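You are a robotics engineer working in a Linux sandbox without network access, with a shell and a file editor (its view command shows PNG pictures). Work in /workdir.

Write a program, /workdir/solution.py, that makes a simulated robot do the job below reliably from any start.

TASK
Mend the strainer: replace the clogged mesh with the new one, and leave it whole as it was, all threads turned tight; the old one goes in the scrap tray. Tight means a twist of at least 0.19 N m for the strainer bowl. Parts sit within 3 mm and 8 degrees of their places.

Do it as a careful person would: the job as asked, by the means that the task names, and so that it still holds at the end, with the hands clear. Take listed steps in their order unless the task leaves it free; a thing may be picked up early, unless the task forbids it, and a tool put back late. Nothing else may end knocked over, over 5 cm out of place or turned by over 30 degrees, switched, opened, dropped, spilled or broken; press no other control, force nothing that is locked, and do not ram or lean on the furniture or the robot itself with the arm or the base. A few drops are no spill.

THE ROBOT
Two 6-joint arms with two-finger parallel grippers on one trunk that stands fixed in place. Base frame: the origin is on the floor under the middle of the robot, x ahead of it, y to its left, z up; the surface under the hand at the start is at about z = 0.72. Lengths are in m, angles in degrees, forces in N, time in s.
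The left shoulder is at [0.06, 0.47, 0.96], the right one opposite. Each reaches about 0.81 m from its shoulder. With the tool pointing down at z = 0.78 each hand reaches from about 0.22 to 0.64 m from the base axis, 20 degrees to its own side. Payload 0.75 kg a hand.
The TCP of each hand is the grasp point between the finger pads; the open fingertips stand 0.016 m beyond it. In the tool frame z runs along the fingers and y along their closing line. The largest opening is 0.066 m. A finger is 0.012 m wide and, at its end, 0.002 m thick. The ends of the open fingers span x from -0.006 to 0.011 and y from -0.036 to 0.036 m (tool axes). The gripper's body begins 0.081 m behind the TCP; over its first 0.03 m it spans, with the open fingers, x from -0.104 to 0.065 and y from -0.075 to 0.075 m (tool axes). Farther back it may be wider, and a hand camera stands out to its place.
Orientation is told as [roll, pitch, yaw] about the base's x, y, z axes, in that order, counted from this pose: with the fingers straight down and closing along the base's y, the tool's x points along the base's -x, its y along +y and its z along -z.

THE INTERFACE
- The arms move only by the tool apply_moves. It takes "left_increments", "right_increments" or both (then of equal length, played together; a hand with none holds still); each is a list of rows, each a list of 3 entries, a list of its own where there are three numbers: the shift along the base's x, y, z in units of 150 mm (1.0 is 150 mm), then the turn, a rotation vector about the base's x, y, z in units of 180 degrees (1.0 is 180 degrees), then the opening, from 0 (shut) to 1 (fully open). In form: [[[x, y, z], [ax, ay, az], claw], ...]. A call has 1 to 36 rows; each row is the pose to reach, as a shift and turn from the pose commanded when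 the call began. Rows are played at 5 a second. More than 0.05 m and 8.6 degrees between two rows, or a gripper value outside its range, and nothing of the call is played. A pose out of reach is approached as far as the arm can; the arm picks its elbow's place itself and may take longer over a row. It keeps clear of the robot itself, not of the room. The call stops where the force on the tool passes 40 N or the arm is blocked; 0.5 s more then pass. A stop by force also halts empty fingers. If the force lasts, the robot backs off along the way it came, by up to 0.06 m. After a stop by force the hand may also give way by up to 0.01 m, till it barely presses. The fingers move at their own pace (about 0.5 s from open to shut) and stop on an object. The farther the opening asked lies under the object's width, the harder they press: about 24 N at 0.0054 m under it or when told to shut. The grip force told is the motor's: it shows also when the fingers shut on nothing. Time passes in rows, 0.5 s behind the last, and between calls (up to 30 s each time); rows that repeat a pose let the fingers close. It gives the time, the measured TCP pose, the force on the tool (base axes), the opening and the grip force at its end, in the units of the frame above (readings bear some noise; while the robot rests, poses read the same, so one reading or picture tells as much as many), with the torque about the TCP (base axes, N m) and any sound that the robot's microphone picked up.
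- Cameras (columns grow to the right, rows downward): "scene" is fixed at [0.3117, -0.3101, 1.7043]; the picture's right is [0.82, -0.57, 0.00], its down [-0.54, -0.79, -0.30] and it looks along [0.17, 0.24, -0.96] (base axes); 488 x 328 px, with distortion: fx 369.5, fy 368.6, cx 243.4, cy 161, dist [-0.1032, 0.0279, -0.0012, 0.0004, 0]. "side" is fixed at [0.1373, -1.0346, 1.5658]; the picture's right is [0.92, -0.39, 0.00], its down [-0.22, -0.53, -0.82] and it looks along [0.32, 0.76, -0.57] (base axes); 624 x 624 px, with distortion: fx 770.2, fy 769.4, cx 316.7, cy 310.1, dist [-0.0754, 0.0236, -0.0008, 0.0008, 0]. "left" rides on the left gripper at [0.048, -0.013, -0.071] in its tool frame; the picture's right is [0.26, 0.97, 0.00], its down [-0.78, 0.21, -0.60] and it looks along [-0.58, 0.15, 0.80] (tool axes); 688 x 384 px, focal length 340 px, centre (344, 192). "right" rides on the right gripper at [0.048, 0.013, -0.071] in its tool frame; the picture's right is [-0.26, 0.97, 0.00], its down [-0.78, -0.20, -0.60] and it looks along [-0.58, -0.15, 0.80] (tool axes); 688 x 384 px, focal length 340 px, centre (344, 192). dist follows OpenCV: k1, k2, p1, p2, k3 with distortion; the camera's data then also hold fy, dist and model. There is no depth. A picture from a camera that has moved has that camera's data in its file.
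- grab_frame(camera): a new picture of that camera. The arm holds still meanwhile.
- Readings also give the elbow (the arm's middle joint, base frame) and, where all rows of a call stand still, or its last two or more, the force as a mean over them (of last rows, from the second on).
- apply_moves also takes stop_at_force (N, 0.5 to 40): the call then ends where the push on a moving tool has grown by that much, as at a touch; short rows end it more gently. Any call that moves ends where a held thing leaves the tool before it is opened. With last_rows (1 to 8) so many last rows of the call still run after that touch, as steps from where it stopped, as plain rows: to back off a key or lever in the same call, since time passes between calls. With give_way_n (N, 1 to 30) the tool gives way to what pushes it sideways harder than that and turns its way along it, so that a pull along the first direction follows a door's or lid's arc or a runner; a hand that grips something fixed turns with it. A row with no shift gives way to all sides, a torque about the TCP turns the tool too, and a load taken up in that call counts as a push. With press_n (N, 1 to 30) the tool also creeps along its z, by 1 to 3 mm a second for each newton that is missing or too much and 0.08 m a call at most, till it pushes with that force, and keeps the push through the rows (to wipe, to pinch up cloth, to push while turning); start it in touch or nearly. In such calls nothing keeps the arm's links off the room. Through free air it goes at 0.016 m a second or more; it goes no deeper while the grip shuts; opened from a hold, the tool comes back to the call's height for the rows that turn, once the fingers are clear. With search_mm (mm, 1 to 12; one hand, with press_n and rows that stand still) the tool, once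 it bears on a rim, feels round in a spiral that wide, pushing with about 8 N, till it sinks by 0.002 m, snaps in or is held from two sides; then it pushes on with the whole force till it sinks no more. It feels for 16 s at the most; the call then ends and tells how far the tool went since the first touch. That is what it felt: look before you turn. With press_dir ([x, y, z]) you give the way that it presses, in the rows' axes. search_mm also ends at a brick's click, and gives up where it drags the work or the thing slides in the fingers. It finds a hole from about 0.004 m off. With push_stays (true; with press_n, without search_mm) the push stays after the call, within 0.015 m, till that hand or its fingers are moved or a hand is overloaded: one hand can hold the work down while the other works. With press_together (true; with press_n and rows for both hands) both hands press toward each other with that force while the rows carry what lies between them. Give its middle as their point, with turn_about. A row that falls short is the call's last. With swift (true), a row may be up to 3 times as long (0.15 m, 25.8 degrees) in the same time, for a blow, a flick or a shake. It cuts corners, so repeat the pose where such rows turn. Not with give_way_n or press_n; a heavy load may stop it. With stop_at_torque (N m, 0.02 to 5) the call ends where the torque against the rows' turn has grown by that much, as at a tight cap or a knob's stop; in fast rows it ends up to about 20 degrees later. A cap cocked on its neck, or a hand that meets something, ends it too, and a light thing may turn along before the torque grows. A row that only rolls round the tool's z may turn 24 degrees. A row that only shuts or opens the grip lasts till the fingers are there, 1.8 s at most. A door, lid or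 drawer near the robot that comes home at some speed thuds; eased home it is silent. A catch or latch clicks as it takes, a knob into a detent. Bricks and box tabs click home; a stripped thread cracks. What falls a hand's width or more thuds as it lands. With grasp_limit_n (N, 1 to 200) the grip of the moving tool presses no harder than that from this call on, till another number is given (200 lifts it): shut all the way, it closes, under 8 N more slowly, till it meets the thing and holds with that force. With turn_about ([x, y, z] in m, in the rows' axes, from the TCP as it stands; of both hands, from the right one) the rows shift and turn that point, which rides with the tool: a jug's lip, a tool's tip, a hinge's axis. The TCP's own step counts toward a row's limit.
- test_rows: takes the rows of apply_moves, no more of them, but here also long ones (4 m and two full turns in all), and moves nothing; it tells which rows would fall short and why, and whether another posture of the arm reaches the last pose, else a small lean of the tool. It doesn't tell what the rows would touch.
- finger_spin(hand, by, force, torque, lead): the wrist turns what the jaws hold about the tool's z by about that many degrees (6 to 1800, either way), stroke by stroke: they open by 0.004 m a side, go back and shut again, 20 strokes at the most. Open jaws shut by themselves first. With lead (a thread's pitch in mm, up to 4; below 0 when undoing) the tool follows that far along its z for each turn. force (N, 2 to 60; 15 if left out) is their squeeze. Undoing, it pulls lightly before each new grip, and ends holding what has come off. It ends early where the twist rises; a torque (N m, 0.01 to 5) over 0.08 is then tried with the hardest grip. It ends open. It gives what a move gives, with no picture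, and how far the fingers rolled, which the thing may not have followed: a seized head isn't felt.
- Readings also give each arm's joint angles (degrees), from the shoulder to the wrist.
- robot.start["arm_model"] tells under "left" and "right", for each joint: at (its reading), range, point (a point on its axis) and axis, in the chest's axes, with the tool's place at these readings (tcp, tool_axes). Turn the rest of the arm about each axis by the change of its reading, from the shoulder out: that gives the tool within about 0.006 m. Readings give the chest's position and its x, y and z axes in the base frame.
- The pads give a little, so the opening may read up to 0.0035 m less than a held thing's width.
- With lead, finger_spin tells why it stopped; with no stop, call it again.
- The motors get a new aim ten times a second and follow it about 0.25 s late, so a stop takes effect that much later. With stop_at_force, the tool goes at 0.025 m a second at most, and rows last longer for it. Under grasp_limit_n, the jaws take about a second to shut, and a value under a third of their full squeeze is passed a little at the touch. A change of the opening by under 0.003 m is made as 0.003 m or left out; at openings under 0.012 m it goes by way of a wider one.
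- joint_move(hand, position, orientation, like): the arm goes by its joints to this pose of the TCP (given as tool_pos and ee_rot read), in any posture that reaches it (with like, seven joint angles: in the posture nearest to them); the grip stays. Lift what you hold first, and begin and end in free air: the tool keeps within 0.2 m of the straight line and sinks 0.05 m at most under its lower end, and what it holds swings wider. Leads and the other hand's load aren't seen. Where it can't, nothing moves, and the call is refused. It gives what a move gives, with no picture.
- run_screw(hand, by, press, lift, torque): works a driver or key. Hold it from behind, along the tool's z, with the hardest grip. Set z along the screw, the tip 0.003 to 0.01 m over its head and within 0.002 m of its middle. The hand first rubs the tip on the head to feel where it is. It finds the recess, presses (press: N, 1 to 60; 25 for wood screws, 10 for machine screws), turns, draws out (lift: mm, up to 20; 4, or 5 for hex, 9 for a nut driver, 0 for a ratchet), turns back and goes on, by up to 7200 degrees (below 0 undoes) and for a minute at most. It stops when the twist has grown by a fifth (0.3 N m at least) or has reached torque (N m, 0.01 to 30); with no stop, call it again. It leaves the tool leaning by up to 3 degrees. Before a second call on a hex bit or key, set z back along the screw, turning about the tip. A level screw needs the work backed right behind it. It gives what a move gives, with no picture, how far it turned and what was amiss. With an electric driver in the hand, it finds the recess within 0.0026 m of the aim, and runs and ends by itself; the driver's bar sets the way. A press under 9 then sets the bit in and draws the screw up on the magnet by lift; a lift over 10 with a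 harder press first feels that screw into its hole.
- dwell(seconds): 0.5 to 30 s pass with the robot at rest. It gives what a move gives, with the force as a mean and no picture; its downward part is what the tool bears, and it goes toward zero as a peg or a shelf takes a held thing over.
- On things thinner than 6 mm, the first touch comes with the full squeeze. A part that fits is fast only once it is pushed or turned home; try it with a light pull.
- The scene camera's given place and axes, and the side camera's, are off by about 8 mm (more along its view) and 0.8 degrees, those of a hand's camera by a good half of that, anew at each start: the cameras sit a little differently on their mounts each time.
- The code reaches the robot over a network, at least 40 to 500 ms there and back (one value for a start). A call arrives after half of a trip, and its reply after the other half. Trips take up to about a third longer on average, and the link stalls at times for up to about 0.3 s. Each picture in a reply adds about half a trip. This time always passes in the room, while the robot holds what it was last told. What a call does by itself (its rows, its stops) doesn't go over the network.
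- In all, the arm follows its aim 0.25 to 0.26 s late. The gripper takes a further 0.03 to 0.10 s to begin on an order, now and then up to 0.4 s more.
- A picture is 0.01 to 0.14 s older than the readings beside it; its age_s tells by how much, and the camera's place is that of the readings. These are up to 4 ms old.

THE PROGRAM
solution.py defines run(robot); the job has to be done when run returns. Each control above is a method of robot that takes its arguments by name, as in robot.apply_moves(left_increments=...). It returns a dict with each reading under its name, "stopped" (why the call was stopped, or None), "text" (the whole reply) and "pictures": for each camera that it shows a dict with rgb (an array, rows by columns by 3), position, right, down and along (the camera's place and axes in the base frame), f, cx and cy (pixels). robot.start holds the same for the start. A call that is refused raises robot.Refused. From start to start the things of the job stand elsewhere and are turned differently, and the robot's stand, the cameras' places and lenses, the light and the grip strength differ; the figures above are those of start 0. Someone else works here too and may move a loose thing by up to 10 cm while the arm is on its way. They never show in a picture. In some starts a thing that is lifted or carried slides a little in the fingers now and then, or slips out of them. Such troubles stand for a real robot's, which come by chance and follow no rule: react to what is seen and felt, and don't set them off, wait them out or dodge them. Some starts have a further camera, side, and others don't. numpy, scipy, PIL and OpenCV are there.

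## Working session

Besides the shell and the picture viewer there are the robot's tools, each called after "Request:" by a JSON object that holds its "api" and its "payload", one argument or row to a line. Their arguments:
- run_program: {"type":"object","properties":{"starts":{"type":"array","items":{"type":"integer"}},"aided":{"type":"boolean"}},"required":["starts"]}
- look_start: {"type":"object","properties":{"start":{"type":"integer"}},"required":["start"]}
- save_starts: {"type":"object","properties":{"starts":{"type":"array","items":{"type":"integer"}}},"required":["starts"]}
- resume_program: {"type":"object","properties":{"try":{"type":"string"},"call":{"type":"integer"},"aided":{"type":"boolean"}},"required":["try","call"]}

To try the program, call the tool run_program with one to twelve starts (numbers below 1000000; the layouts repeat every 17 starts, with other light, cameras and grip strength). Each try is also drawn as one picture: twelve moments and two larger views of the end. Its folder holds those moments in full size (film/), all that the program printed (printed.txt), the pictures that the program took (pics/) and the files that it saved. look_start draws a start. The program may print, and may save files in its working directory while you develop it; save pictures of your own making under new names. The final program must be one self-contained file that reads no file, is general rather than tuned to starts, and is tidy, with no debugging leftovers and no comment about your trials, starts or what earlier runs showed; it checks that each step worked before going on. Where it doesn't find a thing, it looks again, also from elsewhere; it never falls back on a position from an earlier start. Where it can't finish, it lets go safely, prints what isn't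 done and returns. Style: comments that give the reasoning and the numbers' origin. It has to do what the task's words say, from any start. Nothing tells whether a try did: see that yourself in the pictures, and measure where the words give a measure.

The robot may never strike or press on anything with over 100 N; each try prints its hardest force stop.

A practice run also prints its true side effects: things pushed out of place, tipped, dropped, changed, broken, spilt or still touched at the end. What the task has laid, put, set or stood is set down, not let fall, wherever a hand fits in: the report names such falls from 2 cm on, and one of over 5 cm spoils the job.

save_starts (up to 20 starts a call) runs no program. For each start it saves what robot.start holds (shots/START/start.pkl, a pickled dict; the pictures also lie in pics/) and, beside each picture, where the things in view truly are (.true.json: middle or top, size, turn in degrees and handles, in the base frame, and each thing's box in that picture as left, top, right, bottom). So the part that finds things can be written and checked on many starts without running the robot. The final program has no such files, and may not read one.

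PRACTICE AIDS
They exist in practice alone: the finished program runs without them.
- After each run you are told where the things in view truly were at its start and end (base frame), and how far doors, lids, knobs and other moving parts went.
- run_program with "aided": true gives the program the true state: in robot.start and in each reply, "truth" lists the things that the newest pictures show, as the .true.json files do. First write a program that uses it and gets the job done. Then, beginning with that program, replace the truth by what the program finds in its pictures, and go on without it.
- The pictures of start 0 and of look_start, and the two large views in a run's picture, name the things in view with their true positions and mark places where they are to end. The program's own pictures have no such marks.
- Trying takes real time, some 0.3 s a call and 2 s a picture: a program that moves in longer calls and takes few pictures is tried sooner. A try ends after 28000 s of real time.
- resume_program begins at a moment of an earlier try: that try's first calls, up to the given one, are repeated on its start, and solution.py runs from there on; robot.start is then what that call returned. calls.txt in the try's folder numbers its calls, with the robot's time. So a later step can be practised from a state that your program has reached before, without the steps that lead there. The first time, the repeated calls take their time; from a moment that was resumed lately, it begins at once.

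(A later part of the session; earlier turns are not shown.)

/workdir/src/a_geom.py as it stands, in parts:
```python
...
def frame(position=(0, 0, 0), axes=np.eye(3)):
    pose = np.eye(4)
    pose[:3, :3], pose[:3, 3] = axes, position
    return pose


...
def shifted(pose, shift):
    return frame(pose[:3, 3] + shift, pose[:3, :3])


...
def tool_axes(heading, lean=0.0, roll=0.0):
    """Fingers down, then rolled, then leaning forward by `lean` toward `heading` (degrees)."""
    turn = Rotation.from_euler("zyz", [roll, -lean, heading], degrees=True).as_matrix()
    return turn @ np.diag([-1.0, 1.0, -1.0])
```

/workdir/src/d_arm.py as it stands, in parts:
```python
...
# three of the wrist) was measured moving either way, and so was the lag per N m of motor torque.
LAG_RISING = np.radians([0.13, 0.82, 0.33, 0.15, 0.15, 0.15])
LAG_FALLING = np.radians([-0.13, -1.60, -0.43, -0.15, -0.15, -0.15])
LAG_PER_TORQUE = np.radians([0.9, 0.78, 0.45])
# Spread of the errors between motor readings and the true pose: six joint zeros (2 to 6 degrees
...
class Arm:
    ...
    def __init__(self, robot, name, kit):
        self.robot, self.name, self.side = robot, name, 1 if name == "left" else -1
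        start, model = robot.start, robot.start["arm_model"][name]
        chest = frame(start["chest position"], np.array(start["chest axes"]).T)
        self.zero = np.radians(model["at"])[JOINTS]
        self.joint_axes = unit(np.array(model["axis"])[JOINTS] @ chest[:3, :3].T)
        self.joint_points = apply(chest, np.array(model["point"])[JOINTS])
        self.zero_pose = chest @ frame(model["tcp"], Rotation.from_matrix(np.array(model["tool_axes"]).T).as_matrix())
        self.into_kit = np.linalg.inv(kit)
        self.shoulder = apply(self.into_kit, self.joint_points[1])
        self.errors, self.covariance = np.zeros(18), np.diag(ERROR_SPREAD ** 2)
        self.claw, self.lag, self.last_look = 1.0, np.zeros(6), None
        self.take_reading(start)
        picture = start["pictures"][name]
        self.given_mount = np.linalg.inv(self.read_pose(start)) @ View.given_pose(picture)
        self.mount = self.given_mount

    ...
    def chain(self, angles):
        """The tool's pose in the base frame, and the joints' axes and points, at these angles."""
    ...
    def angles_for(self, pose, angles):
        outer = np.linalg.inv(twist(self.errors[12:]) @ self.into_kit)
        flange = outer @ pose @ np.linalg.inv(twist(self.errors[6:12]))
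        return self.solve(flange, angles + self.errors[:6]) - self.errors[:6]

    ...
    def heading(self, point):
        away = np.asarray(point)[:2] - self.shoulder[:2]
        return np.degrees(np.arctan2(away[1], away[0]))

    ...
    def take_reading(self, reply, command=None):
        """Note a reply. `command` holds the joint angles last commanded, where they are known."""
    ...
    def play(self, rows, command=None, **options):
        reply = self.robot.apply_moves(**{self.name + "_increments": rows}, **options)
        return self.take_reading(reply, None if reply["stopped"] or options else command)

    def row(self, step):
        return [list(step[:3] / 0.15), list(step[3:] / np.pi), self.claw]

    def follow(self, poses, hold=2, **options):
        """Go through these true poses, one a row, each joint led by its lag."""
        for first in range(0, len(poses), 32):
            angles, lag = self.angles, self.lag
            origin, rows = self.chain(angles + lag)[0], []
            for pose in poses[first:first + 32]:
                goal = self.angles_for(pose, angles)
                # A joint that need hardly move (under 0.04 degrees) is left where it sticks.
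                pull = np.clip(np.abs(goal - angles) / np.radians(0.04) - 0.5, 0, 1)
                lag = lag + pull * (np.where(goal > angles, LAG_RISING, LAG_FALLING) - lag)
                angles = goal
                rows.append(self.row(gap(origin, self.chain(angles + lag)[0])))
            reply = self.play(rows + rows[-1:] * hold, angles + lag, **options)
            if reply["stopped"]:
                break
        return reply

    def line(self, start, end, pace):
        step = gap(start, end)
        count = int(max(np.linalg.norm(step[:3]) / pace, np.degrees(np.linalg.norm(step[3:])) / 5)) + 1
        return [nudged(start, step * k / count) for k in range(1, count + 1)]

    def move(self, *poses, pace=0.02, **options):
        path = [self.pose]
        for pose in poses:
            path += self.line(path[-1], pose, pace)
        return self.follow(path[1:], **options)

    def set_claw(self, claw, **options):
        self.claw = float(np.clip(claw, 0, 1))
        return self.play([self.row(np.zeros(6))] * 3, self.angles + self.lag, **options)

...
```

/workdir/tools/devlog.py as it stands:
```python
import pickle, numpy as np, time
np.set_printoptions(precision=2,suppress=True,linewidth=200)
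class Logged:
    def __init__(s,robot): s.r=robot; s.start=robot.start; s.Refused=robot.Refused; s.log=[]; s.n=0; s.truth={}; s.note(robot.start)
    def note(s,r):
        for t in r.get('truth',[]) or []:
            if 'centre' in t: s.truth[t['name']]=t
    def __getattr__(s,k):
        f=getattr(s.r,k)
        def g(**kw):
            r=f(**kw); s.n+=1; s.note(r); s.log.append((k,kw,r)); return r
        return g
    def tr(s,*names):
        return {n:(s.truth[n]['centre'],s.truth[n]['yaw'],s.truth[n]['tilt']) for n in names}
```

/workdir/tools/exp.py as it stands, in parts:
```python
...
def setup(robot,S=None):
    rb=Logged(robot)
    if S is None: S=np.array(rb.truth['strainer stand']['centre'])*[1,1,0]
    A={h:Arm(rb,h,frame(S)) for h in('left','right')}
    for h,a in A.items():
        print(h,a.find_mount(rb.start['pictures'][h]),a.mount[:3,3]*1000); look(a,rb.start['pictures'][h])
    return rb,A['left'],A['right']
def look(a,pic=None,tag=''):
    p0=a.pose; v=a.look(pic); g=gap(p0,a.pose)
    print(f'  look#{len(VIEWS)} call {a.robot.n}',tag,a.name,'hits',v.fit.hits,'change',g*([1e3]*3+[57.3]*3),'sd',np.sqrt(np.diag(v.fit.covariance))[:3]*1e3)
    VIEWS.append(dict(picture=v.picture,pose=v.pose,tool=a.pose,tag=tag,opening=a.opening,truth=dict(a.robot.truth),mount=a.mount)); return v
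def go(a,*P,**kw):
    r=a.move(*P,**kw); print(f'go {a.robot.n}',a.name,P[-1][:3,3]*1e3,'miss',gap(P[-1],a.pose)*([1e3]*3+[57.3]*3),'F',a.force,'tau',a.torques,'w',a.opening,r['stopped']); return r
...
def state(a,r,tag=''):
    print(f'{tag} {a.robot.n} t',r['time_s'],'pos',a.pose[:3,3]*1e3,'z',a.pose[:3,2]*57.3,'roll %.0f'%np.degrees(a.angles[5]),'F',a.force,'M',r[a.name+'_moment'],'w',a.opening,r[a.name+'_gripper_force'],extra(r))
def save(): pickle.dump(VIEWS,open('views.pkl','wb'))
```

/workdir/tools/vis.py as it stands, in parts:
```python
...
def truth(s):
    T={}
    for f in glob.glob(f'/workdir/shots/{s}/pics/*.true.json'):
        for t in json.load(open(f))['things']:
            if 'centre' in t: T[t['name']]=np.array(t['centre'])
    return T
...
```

```bash
cd /workdir; cat > /tmp/a.py <<'EOF'
import pickle,numpy as np
np.set_printoptions(precision=2,suppress=True,linewidth=200)
for s in (3,1,22):
    D=pickle.load(open(f'runs/008_start{s}/d.pkl','rb')); print(s)
    q0=D[0]['q']
    for d in D:
        if s!=1: print('%-6s'%d['tag'],'q',np.degrees(d['q']-q0),'lag',np.degrees(d['aim']-d['q']),'tau',d['tau'],'M',d['r']['right_moment'])
    lag=np.degrees([d['aim']-d['q'] for d in D]); tau=np.array([d['tau'] for d in D])
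    for j in range(3):
        p=np.polyfit(tau[:,j],lag[:,j],1); print(j,p,np.std(np.polyval(p,tau[:,j])-lag[:,j]))
EOF
python3 /tmp/a.py
```

```text
3
jm     q [0. 0. 0. 0. 0. 0.] lag [ 0.4  -0.03 -1.01 -0.1  -0.26  0.01] tau [-0.02  1.04 -0.98] M [-0.17, 0.09, -0.01]
dwell  q [ 0.14  0.26 -0.27 -0.   -0.19 -0.06] lag [ 0.26 -0.29 -0.75 -0.1  -0.07  0.07] tau [ 0.13  1.24 -0.83] M [-0.14, 0.11, 0.0]
dwell  q [ 0.26  0.44 -0.63  0.   -0.2   0.06] lag [ 0.14 -0.47 -0.38 -0.1  -0.06 -0.04] tau [ 0.07  0.97 -0.34] M [-0.06, 0.03, 0.02]
small  q [ 0.33  0.44 -0.62  0.   -0.22  0.03] lag [ 0.22 -1.07  0.01  0.05  0.11  0.13] tau [ 0.14 -0.32  0.15] M [0.08, -0.14, 0.0]
small  q [ 0.59  0.44 -0.45  0.    0.01  0.19] lag [ 0.11 -1.67  0.24  0.19  0.03  0.12] tau [ 0.32 -1.07  0.62] M [0.14, -0.18, 0.02]
small  q [ 0.67  0.35  0.18  0.11 -0.03  0.24] lag [ 0.18 -2.18  0.01  0.23  0.22  0.22] tau [ 0.17 -2.1   0.67] M [0.09, -0.18, 0.0]
small  q [ 0.97 -0.26  0.64  0.12  0.12  0.44] lag [ 0.03 -2.17 -0.05  0.38  0.22  0.18] tau [ 0.23 -2.14  0.61] M [0.07, -0.16, 0.06]
small  q [ 1.15 -0.82  0.97  0.45  0.44  0.92] lag [ 0.   -2.21  0.02  0.19  0.05 -0.15] tau [ 0.19 -1.97  0.73] M [0.13, -0.16, -0.03]
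small  q [ 1.29 -1.28  1.14  0.45  0.73  0.86] lag [ 0.01 -2.35  0.25  0.35 -0.09  0.05] tau [ 0.23 -2.04  0.62] M [0.09, -0.2, 0.02]
small  q [ 1.29 -1.3   1.14  0.45  0.76  0.87] lag [-0.14 -1.72 -0.15  0.2  -0.27 -0.1 ] tau [-0.07 -1.12 -0.19] M [-0.03, 0.01, 0.01]
small  q [ 1.06 -1.3   1.13  0.55  0.66  0.7 ] lag [-0.06 -1.13 -0.55 -0.05 -0.32 -0.09] tau [-0.18 -0.04 -0.37] M [-0.18, 0.11, -0.01]
small  q [ 1.01 -1.3   1.11  0.44  0.19  0.68] lag [-0.15 -0.52 -0.92 -0.09 -0.   -0.21] tau [-0.12  0.42 -0.66] M [-0.08, 0.17, -0.07]
small  q [ 0.68 -1.3   0.9   0.43  0.    0.35] lag [ 0.02  0.08 -1.11 -0.23  0.04 -0.04] tau [-0.3   1.06 -1.03] M [-0.13, 0.16, -0.01]
small  q [ 0.7  -0.55  0.43  0.11 -0.18  0.47] lag [-0.15 -0.08 -1.04 -0.07  0.07 -0.3 ] tau [-0.23  1.11 -0.98] M [-0.08, 0.17, -0.01]
small  q [ 0.57  0.01 -0.06 -0.1  -0.15  0.4 ] lag [-0.17 -0.04 -0.95 -0.01 -0.11 -0.38] tau [-0.38  1.1  -1.04] M [-0.09, 0.11, 0.0]
small  q [ 0.4   0.64 -0.32 -0.1  -0.52  0.23] lag [-0.15 -0.06 -1.09 -0.15  0.11 -0.37] tau [-0.2   1.21 -0.9 ] M [-0.12, 0.17, -0.04]
small  q [ 0.38  0.68 -0.42 -0.1  -0.45  0.31] lag [ 0.02 -0.7  -0.59 -0.    0.19 -0.3 ] tau [-0.07  0.35 -0.42] M [0.06, 0.0, -0.04]
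small  q [ 0.51  0.71 -0.49 -0.1  -0.32  0.34] lag [ 0.04 -1.33 -0.12  0.14  0.21 -0.17] tau [ 0.24 -0.59  0.08] M [0.14, -0.12, 0.06]
small  q [ 0.61  0.66 -0.07  0.02 -0.29  0.51] lag [ 0.09 -1.89 -0.14  0.18  0.33 -0.19] tau [ 0.09 -1.53  0.71] M [0.04, -0.1, 0.0]
small  q [ 0.75  0.25  0.46  0.02 -0.31  0.55] lag [ 0.1  -2.08 -0.28  0.33  0.5  -0.08] tau [ 0.19 -1.96  0.63] M [0.12, -0.16, 0.03]
big    q [-2.01  1.43 -2.13 -2.65 -2.42 -2.43] lag [-0.14 -0.26 -0.68 -0.01 -0.39 -0.11] tau [-0.14  1.21 -0.81] M [-0.13, 0.12, -0.06]
dwell  q [-2.06  1.51 -2.24 -2.64 -2.5  -2.37] lag [-0.09 -0.34 -0.57 -0.01 -0.31 -0.16] tau [-0.13  1.03 -0.49] M [-0.13, 0.1, -0.02]
big    q [ 0.65  0.59 -0.09  0.22  0.1   0.39] lag [ 0.2  -2.42  0.28  0.12  0.09  0.07] tau [ 0.19 -2.08  0.7 ] M [0.09, -0.16, 0.03]
dwell  q [0.7  0.48 0.07 0.23 0.15 0.43] lag [ 0.15 -2.31  0.12  0.12  0.04  0.03] tau [ 0.19 -1.91  0.49] M [0.07, -0.15, 0.05]
roll   q [  0.82   0.29   0.22   0.22   0.22 150.37] lag [ 0.03 -2.12 -0.03  0.13 -0.03  0.1 ] tau [-0.   -1.62  0.16] M [0.08, -0.09, 0.02]
roll   q [0.84 0.16 0.51 0.24 0.22 0.77] lag [ 0.01 -1.99 -0.33  0.11 -0.03 -0.31] tau [-0.14 -1.36  0.62] M [-0.09, 0.17, -0.04]
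roll   q [   0.84    0.03    0.55    0.28    0.24 -149.16] lag [ 0.01 -1.86 -0.37  0.07 -0.05 -0.37] tau [ 0.01 -1.2  -0.06] M [-0.1, 0.16, -0.04]
roll   q [ 0.86 -0.05  0.53  0.22  0.21  0.3 ] lag [-0.01 -1.78 -0.35  0.13 -0.02  0.17] tau [ 0.14 -1.05  0.21] M [-0.06, 0.08, 0.02]
0 [0.44 0.03] 0.11239873062929992
1 [ 0.67 -0.93] 0.13398405759159934
2 [ 0.61 -0.33] 0.17664451995614766
1
0 [ 0.27 -0.01] 0.11886946276470264
1 [ 0.73 -1.28] 0.17197941623620613
2 [ 0.62 -0.11] 0.27669406244617284
22
jm     q [0. 0. 0. 0. 0. 0.] lag [ 0.06 -0.31 -0.87 -0.01 -0.23 -0.49] tau [ 0.07  1.06 -0.89] M [-0.15, 0.17, -0.02]
dwell  q [ 0.02  0.   -0.09 -0.   -0.22 -0.08] lag [ 0.04 -0.31 -0.78 -0.01 -0.01 -0.41] tau [ 0.06  1.26 -0.71] M [-0.11, 0.19, -0.02]
dwell  q [ 0.02  0.18 -0.35  0.09 -0.22 -0.39] lag [ 0.04 -0.48 -0.51 -0.1  -0.   -0.1 ] tau [ 0.02  0.93 -0.37] M [-0.02, -0.06, -0.01]
small  q [ 0.1   0.18 -0.34  0.09 -0.24 -0.41] lag [ 0.11 -1.08 -0.13  0.05  0.16  0.07] tau [0.01 0.13 0.22] M [0.08, -0.18, -0.02]
small  q [ 0.23  0.27 -0.48  0.09  0.2  -0.38] lag [ 0.13 -1.78  0.41  0.2  -0.13  0.19] tau [ 0.15 -0.57  0.41] M [0.08, -0.16, 0.01]
small  q [ 0.4   0.17  0.34  0.2   0.09 -0.33] lag [ 0.12 -2.28 -0.    0.24  0.13  0.29] tau [ 0.01 -1.43  0.78] M [-0.03, -0.06, 0.07]
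small  q [ 0.53 -0.01  0.87  0.2   0.24 -0.19] lag [ 0.13 -2.7  -0.13  0.39  0.14  0.3 ] tau [ 0.1  -2.34  0.61] M [-0.04, -0.04, 0.04]
small  q [ 0.63 -0.99  1.69  0.63  0.19  0.25] lag [ 0.18 -2.32 -0.56  0.11  0.33  0.01] tau [ 0.05 -1.94  0.88] M [-0.18, 0.05, 0.0]
small  q [ 0.9  -1.54  2.15  0.63  0.09  0.51] lag [ 0.06 -2.36 -0.61  0.26  0.58 -0.1 ] tau [-0.01 -2.14  0.77] M [-0.04, -0.03, 0.03]
small  q [ 0.89 -1.53  2.11  0.63  0.12  0.5 ] lag [-0.08 -1.78 -0.97  0.11  0.41 -0.25] tau [-0.15 -1.31  0.38] M [-0.17, 0.1, 0.01]
small  q [ 0.6  -1.52  2.05  0.62 -0.04  0.31] lag [ 0.06 -1.19 -1.32 -0.03  0.42 -0.2 ] tau [-0.07 -0.52 -0.14] M [-0.18, 0.11, -0.04]
small  q [ 0.46 -1.57  1.47  0.5  -0.1  -0.2 ] lag [ 0.05 -0.54 -1.13 -0.06  0.33  0.16] tau [-0.11  0.57 -1.14] M [0.06, -0.03, -0.05]
small  q [ 0.38 -1.42  1.19  0.5  -0.17 -0.29] lag [-0.02 -0.09 -1.26 -0.21  0.25  0.1 ] tau [-0.12  1.26 -0.88] M [-0.05, 0.1, -0.01]
small  q [ 0.31 -0.65  0.55  0.3  -0.1  -0.23] lag [-0.1  -0.26 -1.02 -0.16  0.03 -0.11] tau [-0.31  1.23 -0.97] M [-0.02, 0.11, -0.03]
small  q [ 0.12  0.1   0.02  0.29 -0.22 -0.42] lag [-0.06 -0.4  -0.89 -0.3  -0.01 -0.07] tau [-0.21  1.33 -0.93] M [-0.11, 0.15, -0.02]
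small  q [-0.09  0.98 -0.88  0.19 -0.3  -0.61] lag [-0.   -0.69 -0.39 -0.35 -0.07 -0.03] tau [-0.13  1.31 -1.01] M [0.13, -0.1, 0.0]
small  q [-0.07  1.02 -0.99  0.19  0.08 -0.6 ] lag [ 0.13 -1.33  0.13 -0.2  -0.3   0.11] tau [ 0.27 -0.02 -0.56] M [0.2, -0.12, 0.01]
small  q [ 0.1   0.98 -0.92  0.09  0.24 -0.51] lag [ 0.11 -1.88  0.45  0.05 -0.32  0.17] tau [ 0.34 -0.62 -0.18] M [0.21, -0.11, 0.0]
small  q [ 0.17  0.98 -0.2   0.39  0.13 -0.48] lag [ 0.19 -2.48  0.14 -0.1  -0.06  0.29] tau [ 0.21 -1.48  0.91] M [-0.17, 0.1, 0.02]
small  q [ 0.33  0.64  0.3   0.4   0.16 -0.42] lag [ 0.18 -2.74  0.03  0.04  0.06  0.38] tau [ 0.22 -2.14  0.77] M [-0.11, 0.01, 0.01]
big    q [-2.5   1.42 -2.41 -2.55 -2.24 -3.16] lag [ 0.01 -0.52 -0.26 -0.01 -0.54  0.12] tau [ 0.08  1.26 -0.53] M [-0.09, 0.17, 0.03]
dwell  q [-2.53  1.43 -2.39 -2.55 -2.37 -3.18] lag [ 0.04 -0.54 -0.28 -0.01 -0.41  0.14] tau [-0.07  1.06 -0.04] M [-0.04, 0.13, 0.0]
big    q [ 0.35  0.16  1.1   0.3  -0.46 -0.29] lag [ 0.16 -2.27 -0.76  0.14  0.68  0.25] tau [ 0.3  -2.28  0.57] M [0.04, -0.15, 0.02]
dwell  q [ 0.39  0.08  1.17  0.3  -0.34 -0.35] lag [ 0.12 -2.18 -0.83  0.14  0.57  0.31] tau [ 0.22 -2.13  0.45] M [0.06, -0.12, 0.05]
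roll   q [  0.5   -0.08   0.67   0.34   0.18 149.77] lag [ 0.01 -2.03 -0.34  0.1   0.05  0.19] tau [-0.04 -1.06  0.12] M [-0.18, 0.1, 0.02]
roll   q [ 0.51 -0.19  0.7   0.51  0.29  0.04] lag [ 0.   -1.92 -0.36 -0.08 -0.06 -0.08] tau [ 0.05 -0.97  0.45] M [-0.21, 0.09, -0.01]
roll   q [   0.58   -0.24    0.74    0.49    0.26 -149.81] lag [-0.06 -1.87 -0.41 -0.06 -0.03 -0.23] tau [-0.07 -0.51 -0.  ] M [-0.16, 0.11, 0.02]
roll   q [ 0.5  -0.32  0.73  0.51  0.09 -0.06] lag [ 0.01 -1.78 -0.4  -0.07  0.13  0.02] tau [ 0.11 -0.71 -0.01] M [0.01, 0.09, -0.01]
0 [0.4  0.04] 0.04948709514503115
1 [ 0.63 -1.19] 0.22519229312589512
2 [ 0.31 -0.45] 0.4241325147728077
```

```bash
cd /workdir; cat > /tmp/a.py <<'EOF'
import pickle,numpy as np
np.set_printoptions(precision=2,suppress=True,linewidth=200)
for s in (3,22):
    D=pickle.load(open(f'runs/008_start{s}/d.pkl','rb')); print(s)
    J=[0,1,3,4,5,6]
    q0=np.array(D[0]['r']['right_joint angles'])[J]
    for d in D:
        q=np.array(d['r']['right_joint angles'])[J]
        print('%-6s'%d['tag'],'q',q-q0,'lag',np.degrees(d['aim'])-q,'solved-raw',np.degrees(d['q'])-q,'tau',d['tau'])
print(D[3]['r']['text'])
EOF
python3 /tmp/a.py
```

```text
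3
jm     q [0. 0. 0. 0. 0. 0.] lag [ 0.41 -0.02 -0.96 -0.1  -0.28 -0.06] solved-raw [ 0.01  0.01  0.06  0.   -0.02 -0.07] tau [-0.02  1.04 -0.98]
dwell  q [ 0.2  0.3 -0.2  0.  -0.2  0. ] lag [ 0.21 -0.32 -0.76 -0.1  -0.08 -0.06] solved-raw [-0.05 -0.03 -0.01  0.   -0.01 -0.13] tau [ 0.13  1.24 -0.83]
dwell  q [ 0.3  0.4 -0.5  0.  -0.2 -0.1] lag [ 0.11 -0.42 -0.46 -0.1  -0.08  0.04] solved-raw [-0.03  0.05 -0.08  0.01 -0.03  0.09] tau [ 0.07  0.97 -0.34]
small  q [ 0.3  0.4 -0.5  0.  -0.2 -0.1] lag [ 0.26 -1.02 -0.06  0.05  0.07  0.19] solved-raw [ 0.04  0.05 -0.06  0.   -0.04  0.06] tau [ 0.14 -0.32  0.15]
small  q [ 0.6  0.4 -0.3  0.  -0.1  0.1] lag [ 0.11 -1.62  0.14  0.2   0.12  0.14] solved-raw [-0.    0.05 -0.1   0.01  0.09  0.02] tau [ 0.32 -1.07  0.62]
small  q [0.7 0.4 0.3 0.2 0.  0.1] lag [ 0.16 -2.22 -0.06  0.15  0.17  0.29] solved-raw [-0.02 -0.04 -0.06 -0.08 -0.06  0.07] tau [ 0.17 -2.1   0.67]
small  q [ 1.  -0.2  0.7  0.2  0.1  0.4] lag [ 0.01 -2.22 -0.06  0.3   0.22  0.14] solved-raw [-0.02 -0.05 -0.01 -0.08 -0.   -0.03] tau [ 0.23 -2.14  0.61]
small  q [ 1.1 -0.9  1.1  0.4  0.4  0.8] lag [ 0.06 -2.12 -0.06  0.25  0.07 -0.11] solved-raw [ 0.06  0.09 -0.07  0.06  0.02  0.05] tau [ 0.19 -1.97  0.73]
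small  q [ 1.3 -1.3  1.3  0.5  0.6  0.8] lag [ 0.01 -2.32  0.14  0.3   0.02  0.04] solved-raw [-0.    0.03 -0.1  -0.05  0.11 -0.01] tau [ 0.23 -2.04  0.62]
small  q [ 1.3 -1.3  1.3  0.5  0.7  0.8] lag [-0.14 -1.72 -0.26  0.15 -0.23 -0.11] solved-raw [ 0.    0.01 -0.11 -0.05  0.04 -0.  ] tau [-0.07 -1.12 -0.19]
small  q [ 1.1 -1.3  1.2  0.5  0.6  0.6] lag [-0.09 -1.12 -0.56  0.   -0.28 -0.06] solved-raw [-0.03  0.01 -0.01  0.05  0.04  0.03] tau [-0.18 -0.04 -0.37]
small  q [ 1.  -1.3  1.2  0.4  0.2  0.6] lag [-0.14 -0.52 -0.96 -0.05 -0.03 -0.21] solved-raw [ 0.01  0.   -0.04  0.04 -0.03  0.01] tau [-0.12  0.42 -0.66]
small  q [ 0.7 -1.3  1.   0.4 -0.1  0.4] lag [ 0.01  0.08 -1.16 -0.2   0.12 -0.16] solved-raw [-0.01  0.   -0.04  0.03  0.08 -0.12] tau [-0.3   1.06 -1.03]
small  q [ 0.7 -0.5  0.5  0.2 -0.1  0.3] lag [-0.14 -0.12 -1.06 -0.15 -0.03 -0.21] solved-raw [ 0.01 -0.04 -0.01 -0.08 -0.11  0.1 ] tau [-0.23  1.11 -0.98]
small  q [ 0.6  0.   0.  -0.1 -0.3  0.3] lag [-0.19 -0.02 -0.96  0.    0.02 -0.36] solved-raw [-0.02  0.02 -0.    0.01  0.13  0.03] tau [-0.38  1.1  -1.04]
small  q [ 0.4  0.6 -0.3 -0.1 -0.5  0.2] lag [-0.14 -0.02 -1.06 -0.15  0.07 -0.41] solved-raw [ 0.01  0.05  0.04  0.   -0.04 -0.04] tau [-0.2   1.21 -0.9 ]
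small  q [ 0.4  0.7 -0.3 -0.1 -0.5  0.2] lag [ 0.01 -0.72 -0.66  0.    0.22 -0.26] solved-raw [-0.01 -0.01 -0.07  0.    0.03  0.04] tau [-0.07  0.35 -0.42]
small  q [ 0.5  0.7 -0.3 -0.1 -0.4  0.3] lag [ 0.06 -1.32 -0.26  0.15  0.27 -0.21] solved-raw [ 0.02  0.01 -0.13  0.01  0.06 -0.03] tau [ 0.24 -0.59  0.08]
small  q [ 0.6  0.6  0.1  0.1 -0.3  0.4] lag [ 0.11 -1.82 -0.26  0.1   0.32 -0.16] solved-raw [ 0.02  0.07 -0.11 -0.08 -0.01  0.04] tau [ 0.09 -1.53  0.71]
small  q [ 0.7  0.3  0.5  0.1 -0.3  0.4] lag [ 0.16 -2.12 -0.26  0.25  0.47 -0.01] solved-raw [ 0.06 -0.04  0.02 -0.08 -0.04  0.08] tau [ 0.19 -1.96  0.63]
big    q [-2.   1.4 -2.  -2.6 -2.5 -2.5] lag [-0.14 -0.22 -0.76 -0.05 -0.33 -0.11] solved-raw [ 0.    0.04 -0.07 -0.04  0.05  0.  ] tau [-0.14  1.21 -0.81]
dwell  q [-2.   1.5 -2.2 -2.6 -2.5 -2.5] lag [-0.14 -0.32 -0.56 -0.05 -0.33 -0.11] solved-raw [-0.05  0.02  0.02 -0.04 -0.02  0.06] tau [-0.13  1.03 -0.49]
big    q [0.7 0.6 0.  0.2 0.1 0.4] lag [ 0.16 -2.42  0.24  0.15  0.07 -0.01] solved-raw [-0.04 -0.   -0.03  0.03 -0.02 -0.08] tau [ 0.19 -2.08  0.7 ]
dwell  q [0.7 0.5 0.2 0.3 0.1 0.4] lag [ 0.16 -2.32  0.04  0.05  0.07 -0.01] solved-raw [ 0.01 -0.01 -0.07 -0.07  0.03 -0.04] tau [ 0.19 -1.91  0.49]
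roll   q [  0.8   0.3   0.3   0.3   0.1 150.2] lag [ 0.06 -2.12 -0.06  0.05  0.07  0.19] solved-raw [ 0.03  0.   -0.02 -0.08  0.1   0.1 ] tau [-0.   -1.62  0.16]
roll   q [0.9 0.2 0.6 0.3 0.2 0.8] lag [-0.04 -2.02 -0.36  0.05 -0.03 -0.41] solved-raw [-0.05 -0.03 -0.03 -0.05 -0.   -0.1 ] tau [-0.14 -1.36  0.62]
roll   q [   0.9    0.1    0.6    0.3    0.2 -149.2] lag [-0.04 -1.92 -0.36  0.05 -0.03 -0.41] solved-raw [-0.05 -0.06  0.01 -0.02  0.02 -0.03] tau [ 0.01 -1.2  -0.06]
roll   q [0.9 0.  0.6 0.3 0.2 0.2] lag [-0.04 -1.82 -0.36  0.05 -0.03  0.19] solved-raw [-0.03 -0.04 -0.01 -0.08 -0.01  0.03] tau [ 0.14 -1.05  0.21]
22
jm     q [0. 0. 0. 0. 0. 0.] lag [ 0.08 -0.27 -0.91 -0.01 -0.19 -0.52] solved-raw [ 0.02  0.04 -0.04  0.    0.04 -0.03] tau [ 0.07  1.06 -0.89]
dwell  q [ 0.   0.1 -0.2  0.  -0.2 -0.1] lag [ 0.08 -0.37 -0.71 -0.01  0.01 -0.42] solved-raw [ 0.04 -0.06  0.07  0.    0.02 -0.01] tau [ 0.06  1.26 -0.71]
dwell  q [ 0.   0.2 -0.4  0.1 -0.2 -0.5] lag [ 0.08 -0.47 -0.51 -0.11  0.01 -0.02] solved-raw [ 0.04  0.01  0.   -0.    0.02  0.08] tau [ 0.02  0.93 -0.37]
small  q [ 0.1  0.3 -0.4  0.1 -0.1 -0.5] lag [ 0.13 -1.17 -0.11  0.04  0.06  0.13] solved-raw [ 0.02 -0.08  0.02 -0.   -0.1   0.06] tau [0.01 0.13 0.22]
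small  q [ 0.2  0.3 -0.4  0.1  0.2 -0.4] lag [ 0.18 -1.77  0.29  0.19 -0.09  0.18] solved-raw [ 0.05  0.01 -0.12 -0.    0.04 -0.02] tau [ 0.15 -0.57  0.41]
small  q [ 0.4  0.3  0.2  0.2  0.2 -0.4] lag [ 0.13 -2.37  0.09  0.24  0.06  0.33] solved-raw [ 0.01 -0.09  0.09 -0.   -0.07  0.04] tau [ 0.01 -1.43  0.78]
small  q [ 0.6  0.   0.9  0.2  0.3 -0.3] lag [ 0.08 -2.67 -0.21  0.39  0.11  0.38] solved-raw [-0.05  0.03 -0.07  0.01 -0.02  0.07] tau [ 0.1  -2.34  0.61]
small  q [ 0.7 -1.   1.7  0.6  0.2  0.2] lag [ 0.13 -2.27 -0.61  0.14  0.36  0.03] solved-raw [-0.05  0.05 -0.05  0.03  0.03  0.01] tau [ 0.05 -1.94  0.88]
small  q [ 0.9 -1.4  1.9  0.6  0.3  0.5] lag [ 0.08 -2.47 -0.41  0.29  0.41 -0.12] solved-raw [ 0.01 -0.11  0.2   0.04 -0.17 -0.02] tau [-0.01 -2.14  0.77]
small  q [ 0.9 -1.5  2.   0.6  0.2  0.5] lag [-0.07 -1.77 -0.91  0.14  0.36 -0.27] solved-raw [ 0.01  0.01  0.06  0.04 -0.04 -0.03] tau [-0.15 -1.31  0.38]
small  q [ 0.6 -1.5  2.   0.6  0.   0.3] lag [ 0.08 -1.17 -1.31 -0.01  0.41 -0.22] solved-raw [ 0.01  0.02  0.01  0.03 -0.01 -0.02] tau [-0.07 -0.52 -0.14]
small  q [ 0.5 -1.5  1.4  0.6 -0.1 -0.2] lag [ 0.03 -0.57 -1.11 -0.16  0.36  0.13] solved-raw [-0.02 -0.03  0.02 -0.1   0.04 -0.04] tau [-0.11  0.57 -1.14]
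small  q [ 0.4 -1.4  1.2  0.6 -0.1 -0.3] lag [-0.02 -0.07 -1.31 -0.31  0.21  0.08] solved-raw [-0.    0.02 -0.05 -0.1  -0.03 -0.02] tau [-0.12  1.26 -0.88]
small  q [ 0.3 -0.7  0.6  0.3 -0.1 -0.3] lag [-0.07 -0.17 -1.11 -0.16  0.06 -0.07] solved-raw [ 0.03  0.09 -0.09  0.    0.04  0.04] tau [-0.31  1.23 -0.97]
small  q [ 0.1  0.1  0.   0.3 -0.1 -0.5] lag [-0.02 -0.37 -0.91 -0.31 -0.09 -0.02] solved-raw [ 0.04  0.03 -0.02 -0.   -0.08  0.04] tau [-0.21  1.33 -0.93]
small  q [-0.1  1.  -0.9  0.2 -0.2 -0.6] lag [ 0.03 -0.67 -0.41 -0.36 -0.14 -0.07] solved-raw [ 0.03  0.02 -0.02 -0.01 -0.06 -0.04] tau [-0.13  1.31 -1.01]
small  q [ 0.   1.  -1.   0.2  0.1 -0.6] lag [ 0.08 -1.27  0.09 -0.21 -0.29  0.08] solved-raw [-0.05  0.06 -0.04 -0.01  0.02 -0.03] tau [ 0.27 -0.02 -0.56]
small  q [ 0.1  1.  -1.   0.1  0.4 -0.5] lag [ 0.13 -1.87  0.49  0.04 -0.44  0.13] solved-raw [ 0.02  0.02  0.04 -0.01 -0.12 -0.04] tau [ 0.34 -0.62 -0.18]
small  q [ 0.2  1.1 -0.3  0.4  0.2 -0.5] lag [ 0.18 -2.57  0.19 -0.11 -0.09  0.28] solved-raw [-0.01 -0.09  0.05 -0.   -0.03 -0.01] tau [ 0.21 -1.48  0.91]
small  q [ 0.4  0.7  0.2  0.4  0.2 -0.4] lag [ 0.13 -2.77  0.09  0.04  0.06  0.33] solved-raw [-0.05 -0.02  0.06 -0.   -0.   -0.05] tau [ 0.22 -2.14  0.77]
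big    q [-2.5  1.4 -2.3 -2.6 -2.3 -3.2] lag [ 0.03 -0.47 -0.41  0.04 -0.44  0.13] solved-raw [ 0.01  0.06 -0.15  0.05  0.1   0.  ] tau [ 0.08  1.26 -0.53]
dwell  q [-2.5  1.5 -2.4 -2.6 -2.4 -3.2] lag [ 0.03 -0.57 -0.31  0.04 -0.34  0.13] solved-raw [-0.01 -0.03 -0.03  0.06  0.07 -0.01] tau [-0.07  1.06 -0.04]
big    q [ 0.4  0.2  1.   0.3 -0.4 -0.3] lag [ 0.13 -2.27 -0.71  0.14  0.66  0.23] solved-raw [-0.03 -0.    0.05  0.   -0.02 -0.02] tau [ 0.3  -2.28  0.57]
dwell  q [ 0.4  0.1  1.2  0.3 -0.3 -0.3] lag [ 0.13 -2.17 -0.91  0.14  0.56  0.23] solved-raw [ 0.01  0.01 -0.08  0.   -0.   -0.08] tau [ 0.22 -2.13  0.45]
roll   q [  0.5  -0.1   0.7   0.4   0.2 149.8] lag [ 0.03 -1.97 -0.41  0.04  0.06  0.13] solved-raw [ 0.02  0.06 -0.07 -0.05  0.01 -0.06] tau [-0.04 -1.06  0.12]
roll   q [ 0.5 -0.1  0.6  0.5  0.4  0. ] lag [ 0.03 -1.97 -0.31 -0.06 -0.14 -0.07] solved-raw [ 0.03 -0.05  0.06  0.02 -0.07  0.01] tau [ 0.05 -0.97  0.45]
roll   q [   0.6   -0.2    0.7    0.5    0.3 -149.9] lag [-0.07 -1.87 -0.41 -0.06 -0.04 -0.17] solved-raw [-0.01  0.   -0.   -0.   -0.    0.06] tau [-0.07 -0.51 -0.  ]
roll   q [ 0.5 -0.3  0.7  0.5  0.1 -0.1] lag [ 0.03 -1.77 -0.41 -0.06  0.16  0.03] solved-raw [ 0.02  0.01 -0.01  0.01  0.03  0.  ] tau [ 0.11 -0.71 -0.01]
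time_s: 19.1
left_tool_pos: [0.3506, 0.215, 1.0518]
left_ee_rot: [0.0, -0.3, -0.1]
left_contact_force: [3.1, -2.8, 0.9]
left_mean force: [2.74, -3.17, 0.49]
left_moment: [0.05, 0.04, -0.01]
left_gripper_width: 0.066
left_gripper_force: 0.0
left_joint angles: [41.3, 5.1, 0.0, 85.3, -0.1, 89.4, 41.2]
left_elbow: [0.124, 0.4129, 1.254]
right_tool_pos: [0.4307, -0.1112, 0.9229]
right_ee_rot: [0.1, 1.0, 44.0]
right_contact_force: [1.8, 0.4, 0.9]
right_mean force: [0.75, 0.7, 0.58]
right_moment: [0.08, -0.18, -0.02]
right_gripper_width: 0.066
right_gripper_force: 0.1
right_joint angles: [44.0, 35.7, 0.0, 63.3, 0.1, 82.2, -0.1]
right_elbow: [0.221, -0.3151, 1.169]
right joints allow a turn about the tool's z of: [170.0, -170.0]
chest position: [0.0, 0.0001, 0.96]
chest axes: [[1.0, 0.0, 0.0], [0.0, 1.0, 0.0], [0.0, 0.0, 1.0]]
```

```bash
cd /workdir; cat >> tools/exp.py <<'EOF'
def settle(a,P,n=4,tol=.0007,**kw):
    for i in range(n):
        r=a.move(P,**kw); g=gap(P,a.pose)
        if np.linalg.norm(g[:3])<tol or r['stopped']: break
    print(f'settle {a.robot.n} x{i+1}',a.name,P[:3,3]*1e3,'miss',g*([1e3]*3+[57.3]*3),'F',a.force,r['stopped']); return r
def T(rb,*names):
    S=np.array(rb.truth['strainer stand']['centre'])*[1,1,0]
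    print('   T',[(n,(np.round((np.array(rb.truth[n]['centre'])-S)*1e3)).tolist(),rb.truth[n]['yaw'],rb.truth[n]['tilt']) for n in names])
EOF
cat > solution.py <<'EOF'
import sys; sys.path.insert(0,'/workdir/tools')
from exp import *
def run(robot):
  try:
    rb,L,R=setup(robot)
    go(L,shifted(L.pose,[0,.15,.03]))
    H=R.heading([0,0]); ax=tool_axes(H)
    go(R,frame([-.03,-.03,.96],ax)); look(R)
    go(R,frame([0,0,.91],ax)); look(R)
    settle(R,frame([0,0,.90],ax))
    go(R,frame([0,0,.86],ax),pace=.01); look(R)
    z=.86
    def roll(a0,a1,z0,z1):
        n=int(abs(a1-a0)/7.5)+1
        P=[frame([0,0,z0+(z1-z0)*k/n],tool_axes(H,0,a0+(a1-a0)*k/n)) for k in range(1,n+1)]
        for i in range(0,n,20): r=R.follow(P[i:i+20],hold=2 if i+20>=n else 0)
        return r
    roll(0,-150,z,z)
    for i in range(4):
        settle(R,frame([0,0,z],tool_axes(H,0,-150)))
        r=R.set_claw(0); state(R,r,'grip')
        r=roll(-150,150,z,z+.0017); z+=.0017; state(R,r,'turned')
        if i==3: break
        R.set_claw(1); roll(150,0,z,z); look(R); T(rb,'strainer bowl','strainer stand'); roll(0,-150,z,z)
    r=roll(150,0,z,z); look(R);T(rb,'strainer bowl','strainer stand')
    for dz in (.005,.015,.04,.07,.09):
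        go(R,frame([0,0,z+dz],ax),pace=.005); look(R); T(rb,'strainer bowl','strainer stand','mesh plug','clogged mesh')
  finally: save()
EOF
```

```text
(no output)
```

Request:
{"api": "run_program", "payload": {
  "starts": [3],
  "aided": true
}}

```text
start 3: the program crashed; ended at 21 s after 13 calls; force stops 0; side effects: none; picture: runs/009_start3/film.png
truly, at the start (base frame, m): new mesh middle [0.495, 0.131, 0.765], turned -26.0 degrees; mesh plug middle [0.413, -0.13, 0.852], turned -90.0 degrees; strainer bowl middle [0.413, -0.13, 0.831], turned -90.0 degrees; clogged mesh middle [0.413, -0.13, 0.815], turned -90.0 degrees; scrap tray top [0.483, -0.38, 0.736], turned -90.0 degrees; strainer stand middle [0.413, -0.13, 0.765], turned -90.0 degrees; scrap tray middle [0.483, -0.38, 0.744], turned -90.0 degrees; strainer kit board middle [0.453, -0.13, 0.732], turned -90.0 degrees
truly, at the end (base frame, m): new mesh middle [0.495, 0.131, 0.765], turned -26.0 degrees; mesh plug middle [0.413, -0.13, 0.852], turned -90.0 degrees; strainer bowl middle [0.413, -0.13, 0.831], turned -90.0 degrees; clogged mesh middle [0.413, -0.13, 0.815], turned -90.0 degrees; scrap tray top [0.483, -0.38, 0.736], turned -90.0 degrees; strainer stand middle [0.413, -0.13, 0.765], turned -90.0 degrees; strainer kit board middle [0.453, -0.13, 0.732], turned -90.0 degrees; scrap tray middle [0.483, -0.38, 0.744], turned -90.0 degrees; leaflet middle [0.765, -0.152, 0.853], turned -88.0 degrees; blue thermometer middle [0.548, 0.374, 0.743], turned -90.0 degrees; air vent middle [0.61, 0.374, 0.762], turned -90.0 degrees; red thermometer middle [0.548, 0.446, 0.743], turned -90.0 degrees; square parts block middle [0.579, 0.41, 0.733], turned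 -90.0 degrees
left True [ 48.66 -14.41 -77.36]
  look#0 call 0  left hits 110 change [-0.69  5.02 -0.03 -0.48  2.1   0.64] sd [0.88 1.18 0.58]
right True [ 48.81  14.17 -65.7 ]
  look#1 call 0  right hits 134 change [-2.1   0.1   0.18  3.17 -0.21  0.51] sd [1.03 1.4  0.55]
go 1 left [ -61.79  321.62 1014.27] miss [-1.13 -0.96 10.84 -0.92 -0.43 -0.32] F [ 7.13 -7.12  2.53] tau [-0.06 -1.64  0.97] w 0.0661 None
go 2 right [-30. -30. 960.] miss [ 0.47 -1.39 -2.49  0.15  0.59 -0.12] F [-6.63 -6.69 -2.28] tau [ 0.08  0.81 -1.25] w 0.0661 None
  look#2 call 3  right hits 218 change [ 2.64  1.53 -0.24 -0.21 -0.09 -0.12] sd [0.47 0.4  0.44]
go 4 right [  0.   0. 910.] miss [-1.73 -3.88 -3.99 -0.26  0.42  0.11] F [-6.75 -7.28 -0.54] tau [ 0.23  1.18 -0.96] w 0.0661 None
  look#3 call 5  right hits 143 change [ 1.01  0.31  0.66 -0.02 -0.03 -0.06] sd [0.38 0.34 0.3 ]
settle 9 x4 right [  0.   0. 900.] miss [-1.18 -0.88 -0.61 -0.12 -0.01 -0.4 ] F [-7.7  -7.14 -1.09] None
go 10 right [  0.   0. 860.] miss [-0.98 -1.58 -0.35  0.12  0.16  0.03] F [1.4  1.98 2.91] tau [-0.21  1.2   1.08] w 0.0661 None
  look#4 call 11  right hits 121 change [ 1.49  0.36 -0.14 -0.02  0.07 -0.12] sd [0.28 0.27 0.24]
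Traceback (most recent call last):
  File "solution.py", line 18, in run
    roll(0,-150,z,z)
    ~~~~^^^^^^^^^^^^
  File "solution.py", line 16, in roll
    for i in range(0,n,20): r=R.follow(P[i:i+20],hold=2 if i+20>=n else 0)
                              ~~~~~~~~^^^^^^^^^^^^^^^^^^^^^^^^^^^^^^^^^^^^
  File "/workdir/src/d_arm.py", line 127, in follow
    reply = self.play(rows + rows[-1:] * hold, angles + lag, **options)
  File "/workdir/src/d_arm.py", line 109, in play
    reply = self.robot.apply_moves(**{self.name + "_increments": rows}, **options)
  File "/workdir/tools/devlog.py", line 11, in g
    r=f(**kw); s.n+=1; s.note(r); s.log.append((k,kw,r)); return r
Refused: row 1 steps farther than a row can; nothing moved
```

```bash
cd /workdir; python3 - <<'EOF'
s=open('src/d_arm.py').read()
a=s.index('    def follow('); b=s.index('    def line(')
s=s[:a]+'''    def follow(self, poses, hold=2, free=True, **options):
        """Go through these true poses, one a row, each joint led by its lag."""
        angles, lag, way = self.angles, self.lag, np.zeros(6)
        aims = [angles + lag]
        for pose in poses:
            goal = self.angles_for(pose, angles)
            # A joint that need hardly move (under 0.04 degrees) is left where it sticks.
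            pull = np.clip(np.abs(goal - angles) / np.radians(0.04) - 0.5, 0, 1)
            lag = lag + pull * (np.where(goal > angles, self.rising, self.falling) - lag)
            way = np.where(pull > 0.5, np.sign(goal - angles), way)
            angles = goal
            step = gap(self.chain(aims[-1])[0], self.chain(angles + lag)[0])
            parts = int(max(np.linalg.norm(step[:3]) / 0.045, np.degrees(np.linalg.norm(step[3:])) / 8.3)) + 1
            aims += list(np.linspace(aims[-1], angles + lag, parts + 1)[1:])
        aims += aims[-1:] * hold
        for first in range(0, len(aims) - 1, 36):
            origin, batch = self.chain(aims[first])[0], aims[first + 1:first + 37]
            reply = self.play([self.row(gap(origin, self.chain(aim)[0])) for aim in batch], batch[-1], **options)
            if reply["stopped"]:
                return reply
        if free and hold and not options:
            # What a joint fell short by in free air goes into its lead for that way.
            short = 0.5 * np.clip(angles - self.angles, -0.006, 0.006)
            self.rising = np.clip(self.rising + short * (way > 0), LAG_RISING - LAG_DOUBT, LAG_RISING + LAG_DOUBT)
            self.falling = np.clip(self.falling + short * (way < 0), LAG_FALLING - LAG_DOUBT, LAG_FALLING + LAG_DOUBT)
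        return reply

'''+s[b:]
s=s.replace('''LAG_RISING = np.radians([0.13, 0.82, 0.33, 0.15, 0.15, 0.15])
LAG_FALLING = np.radians([-0.13, -1.60, -0.43, -0.15, -0.15, -0.15])
LAG_PER_TORQUE = np.radians([0.9, 0.78, 0.45])''','''LAG_RISING = np.radians([0.13, 0.84, 0.50, 0.15, 0.15, 0.2])
LAG_FALLING = np.radians([-0.13, -1.45, -0.60, -0.15, -0.15, -0.2])
LAG_DOUBT = np.radians([0.12, 0.45, 0.35, 0.15, 0.15, 0.2])
LAG_PER_TORQUE = np.radians([0.65, 0.7, 0.6])''')
s=s.replace("        self.take_reading(start)\n","        self.rising, self.falling = LAG_RISING, LAG_FALLING\n        self.take_reading(start)\n")
open('src/d_arm.py','w').write(s)
s=open('solution.py').read()
s=s.replace("""        for i in range(0,n,20): r=R.follow(P[i:i+20],hold=2 if i+20>=n else 0)
        return r""","        return R.follow(P,free=R.claw>0)")
open('solution.py','w').write(s)
EOF
```

```text
(no output)
```

Request:
{"api": "run_program", "payload": {
  "starts": [3],
  "aided": true
}}

```text
start 3: the program ran to its end; ended at 156 s after 65 calls; force stops 0; side effects: none; picture: runs/010_start3/film.png
truly, at the start (base frame, m): new mesh middle [0.495, 0.131, 0.765], turned -26.0 degrees; mesh plug middle [0.413, -0.13, 0.852], turned -90.0 degrees; strainer bowl middle [0.413, -0.13, 0.831], turned -90.0 degrees; clogged mesh middle [0.413, -0.13, 0.815], turned -90.0 degrees; scrap tray top [0.483, -0.38, 0.736], turned -90.0 degrees; strainer stand middle [0.413, -0.13, 0.765], turned -90.0 degrees; scrap tray middle [0.483, -0.38, 0.744], turned -90.0 degrees; strainer kit board middle [0.453, -0.13, 0.732], turned -90.0 degrees
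truly, at the end (base frame, m): new mesh middle [0.494, 0.132, 0.765], turned -26.0 degrees; mesh plug middle [0.417, -0.116, 0.852], turned -59.0 degrees; strainer bowl middle [0.416, -0.116, 0.836], turned -156.0 degrees; clogged mesh middle [0.416, -0.116, 0.815], turned -59.0 degrees; scrap tray top [0.482, -0.378, 0.736], turned -90.0 degrees; strainer stand middle [0.416, -0.116, 0.765], turned -58.0 degrees; strainer kit board middle [0.452, -0.128, 0.732], turned -90.0 degrees; scrap tray middle [0.482, -0.378, 0.744], turned -90.0 degrees; leaflet middle [0.765, -0.152, 0.853], turned -88.0 degrees; blue thermometer middle [0.548, 0.374, 0.743], turned -90.0 degrees; air vent middle [0.61, 0.374, 0.762], turned -90.0 degrees; red thermometer middle [0.548, 0.446, 0.743], turned -90.0 degrees; square parts block middle [0.579, 0.41, 0.733], turned -90.0 degrees
 a turn about the tool's z of: [320.0, -20.0]"]
  look#8 call 55  right hits 63 change [ 0.69  0.24  0.14  0.06 -0.04 -0.04] sd [0.7  0.62 0.5 ]
   T [('strainer bowl', [0.0, 0.0, 836.0], -163.0, 0), ('strainer stand', [0.0, 0.0, 765.0], -80.0, 0)]
go 56 right [  0.    0.  871.8] miss [14.87 18.65  4.52  1.19 -2.13  0.38] F [-0.58 -2.03  7.54] tau [0.52 4.07 1.99] w 0.0456 None
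  look#9 call 57  right hits 53 change [ 0.6   0.45  0.15  0.04 -0.06  0.01] sd [0.96 0.78 0.87]
   T [('strainer bowl', [0.0, 0.0, 836.0], -165.0, 0), ('strainer stand', [0.0, 0.0, 765.0], -74.0, 0), ('mesh plug', [0.0, 0.0, 852.0], -76.0, 0), ('clogged mesh', [0.0, 0.0, 815.0], -77.0, 0)]
go 58 right [  0.    0.  881.8] miss [12.01 20.63 -3.91  2.32 -1.91  0.47] F [ 10.94  13.35 -12.05] tau [-0.81 -8.12 -1.84] w 0.0441 None
  look#10 call 59  right hits 50 change [ 0.77  0.21 -0.01  0.01 -0.06 -0.05] sd [0.99 0.84 0.93]
   T [('strainer bowl', [0.0, 0.0, 836.0], -162.0, 0), ('strainer stand', [0.0, 0.0, 765.0], -70.0, 0), ('mesh plug', [0.0, 1.0, 853.0], -73.0, 0), ('clogged mesh', [0.0, 1.0, 815.0], -74.0, 0)]
go 60 right [  0.    0.  906.8] miss [ -1.9    8.11 -28.2   -1.65   1.91   1.01] F [ 11.08  15.18 -16.78] tau [ -1.39 -10.72  -3.09] w 0.0441 None
  look#11 call 61  right hits 59 change [ 0.78  0.87 -0.09  0.02 -0.03 -0.05] sd [0.97 0.66 0.71]
   T [('strainer bowl', [0.0, 0.0, 836.0], -162.0, 0), ('strainer stand', [0.0, 0.0, 765.0], -61.0, 0), ('mesh plug', [0.0, 0.0, 853.0], -63.0, 0), ('clogged mesh', [0.0, 0.0, 815.0], -64.0, 0)]
go 62 right [  0.    0.  936.8] miss [ -0.47   2.99 -10.3   -1.11   1.06  -0.15] F [ 0.88  2.22 -6.24] tau [-0.48 -3.5  -1.71] w 0.0 stopped in row 14 (right hand): the held thing left the tool; the commanded pose is now the measured one
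  look#12 call 63  right hits 55 change [ 0.56  0.36 -0.02  0.06  0.    0.03] sd [0.94 0.74 0.79]
   T [('strainer bowl', [0.0, 0.0, 836.0], -156.0, 0), ('strainer stand', [0.0, 0.0, 765.0], -58.0, 0), ('mesh plug', [1.0, 0.0, 852.0], -59.0, 0), ('clogged mesh', [0.0, 0.0, 815.0], -59.0, 0)]
go 64 right [  0.    0.  956.8] miss [ -6.26  -3.87 -24.7   -2.47   2.41   0.38] F [ 0.01  0.12 -4.31] tau [-0.04 -2.18 -1.27] w 0.0 None
  look#13 call 65  right hits 58 change [1.07 0.17 0.34 0.04 0.02 0.01] sd [0.96 0.84 0.74]
   T [('strainer bowl', [0.0, 0.0, 836.0], -156.0, 0), ('strainer stand', [0.0, 0.0, 765.0], -58.0, 0), ('mesh plug', [1.0, 0.0, 852.0], -59.0, 0), ('clogged mesh', [0.0, 0.0, 815.0], -59.0, 0)]
```

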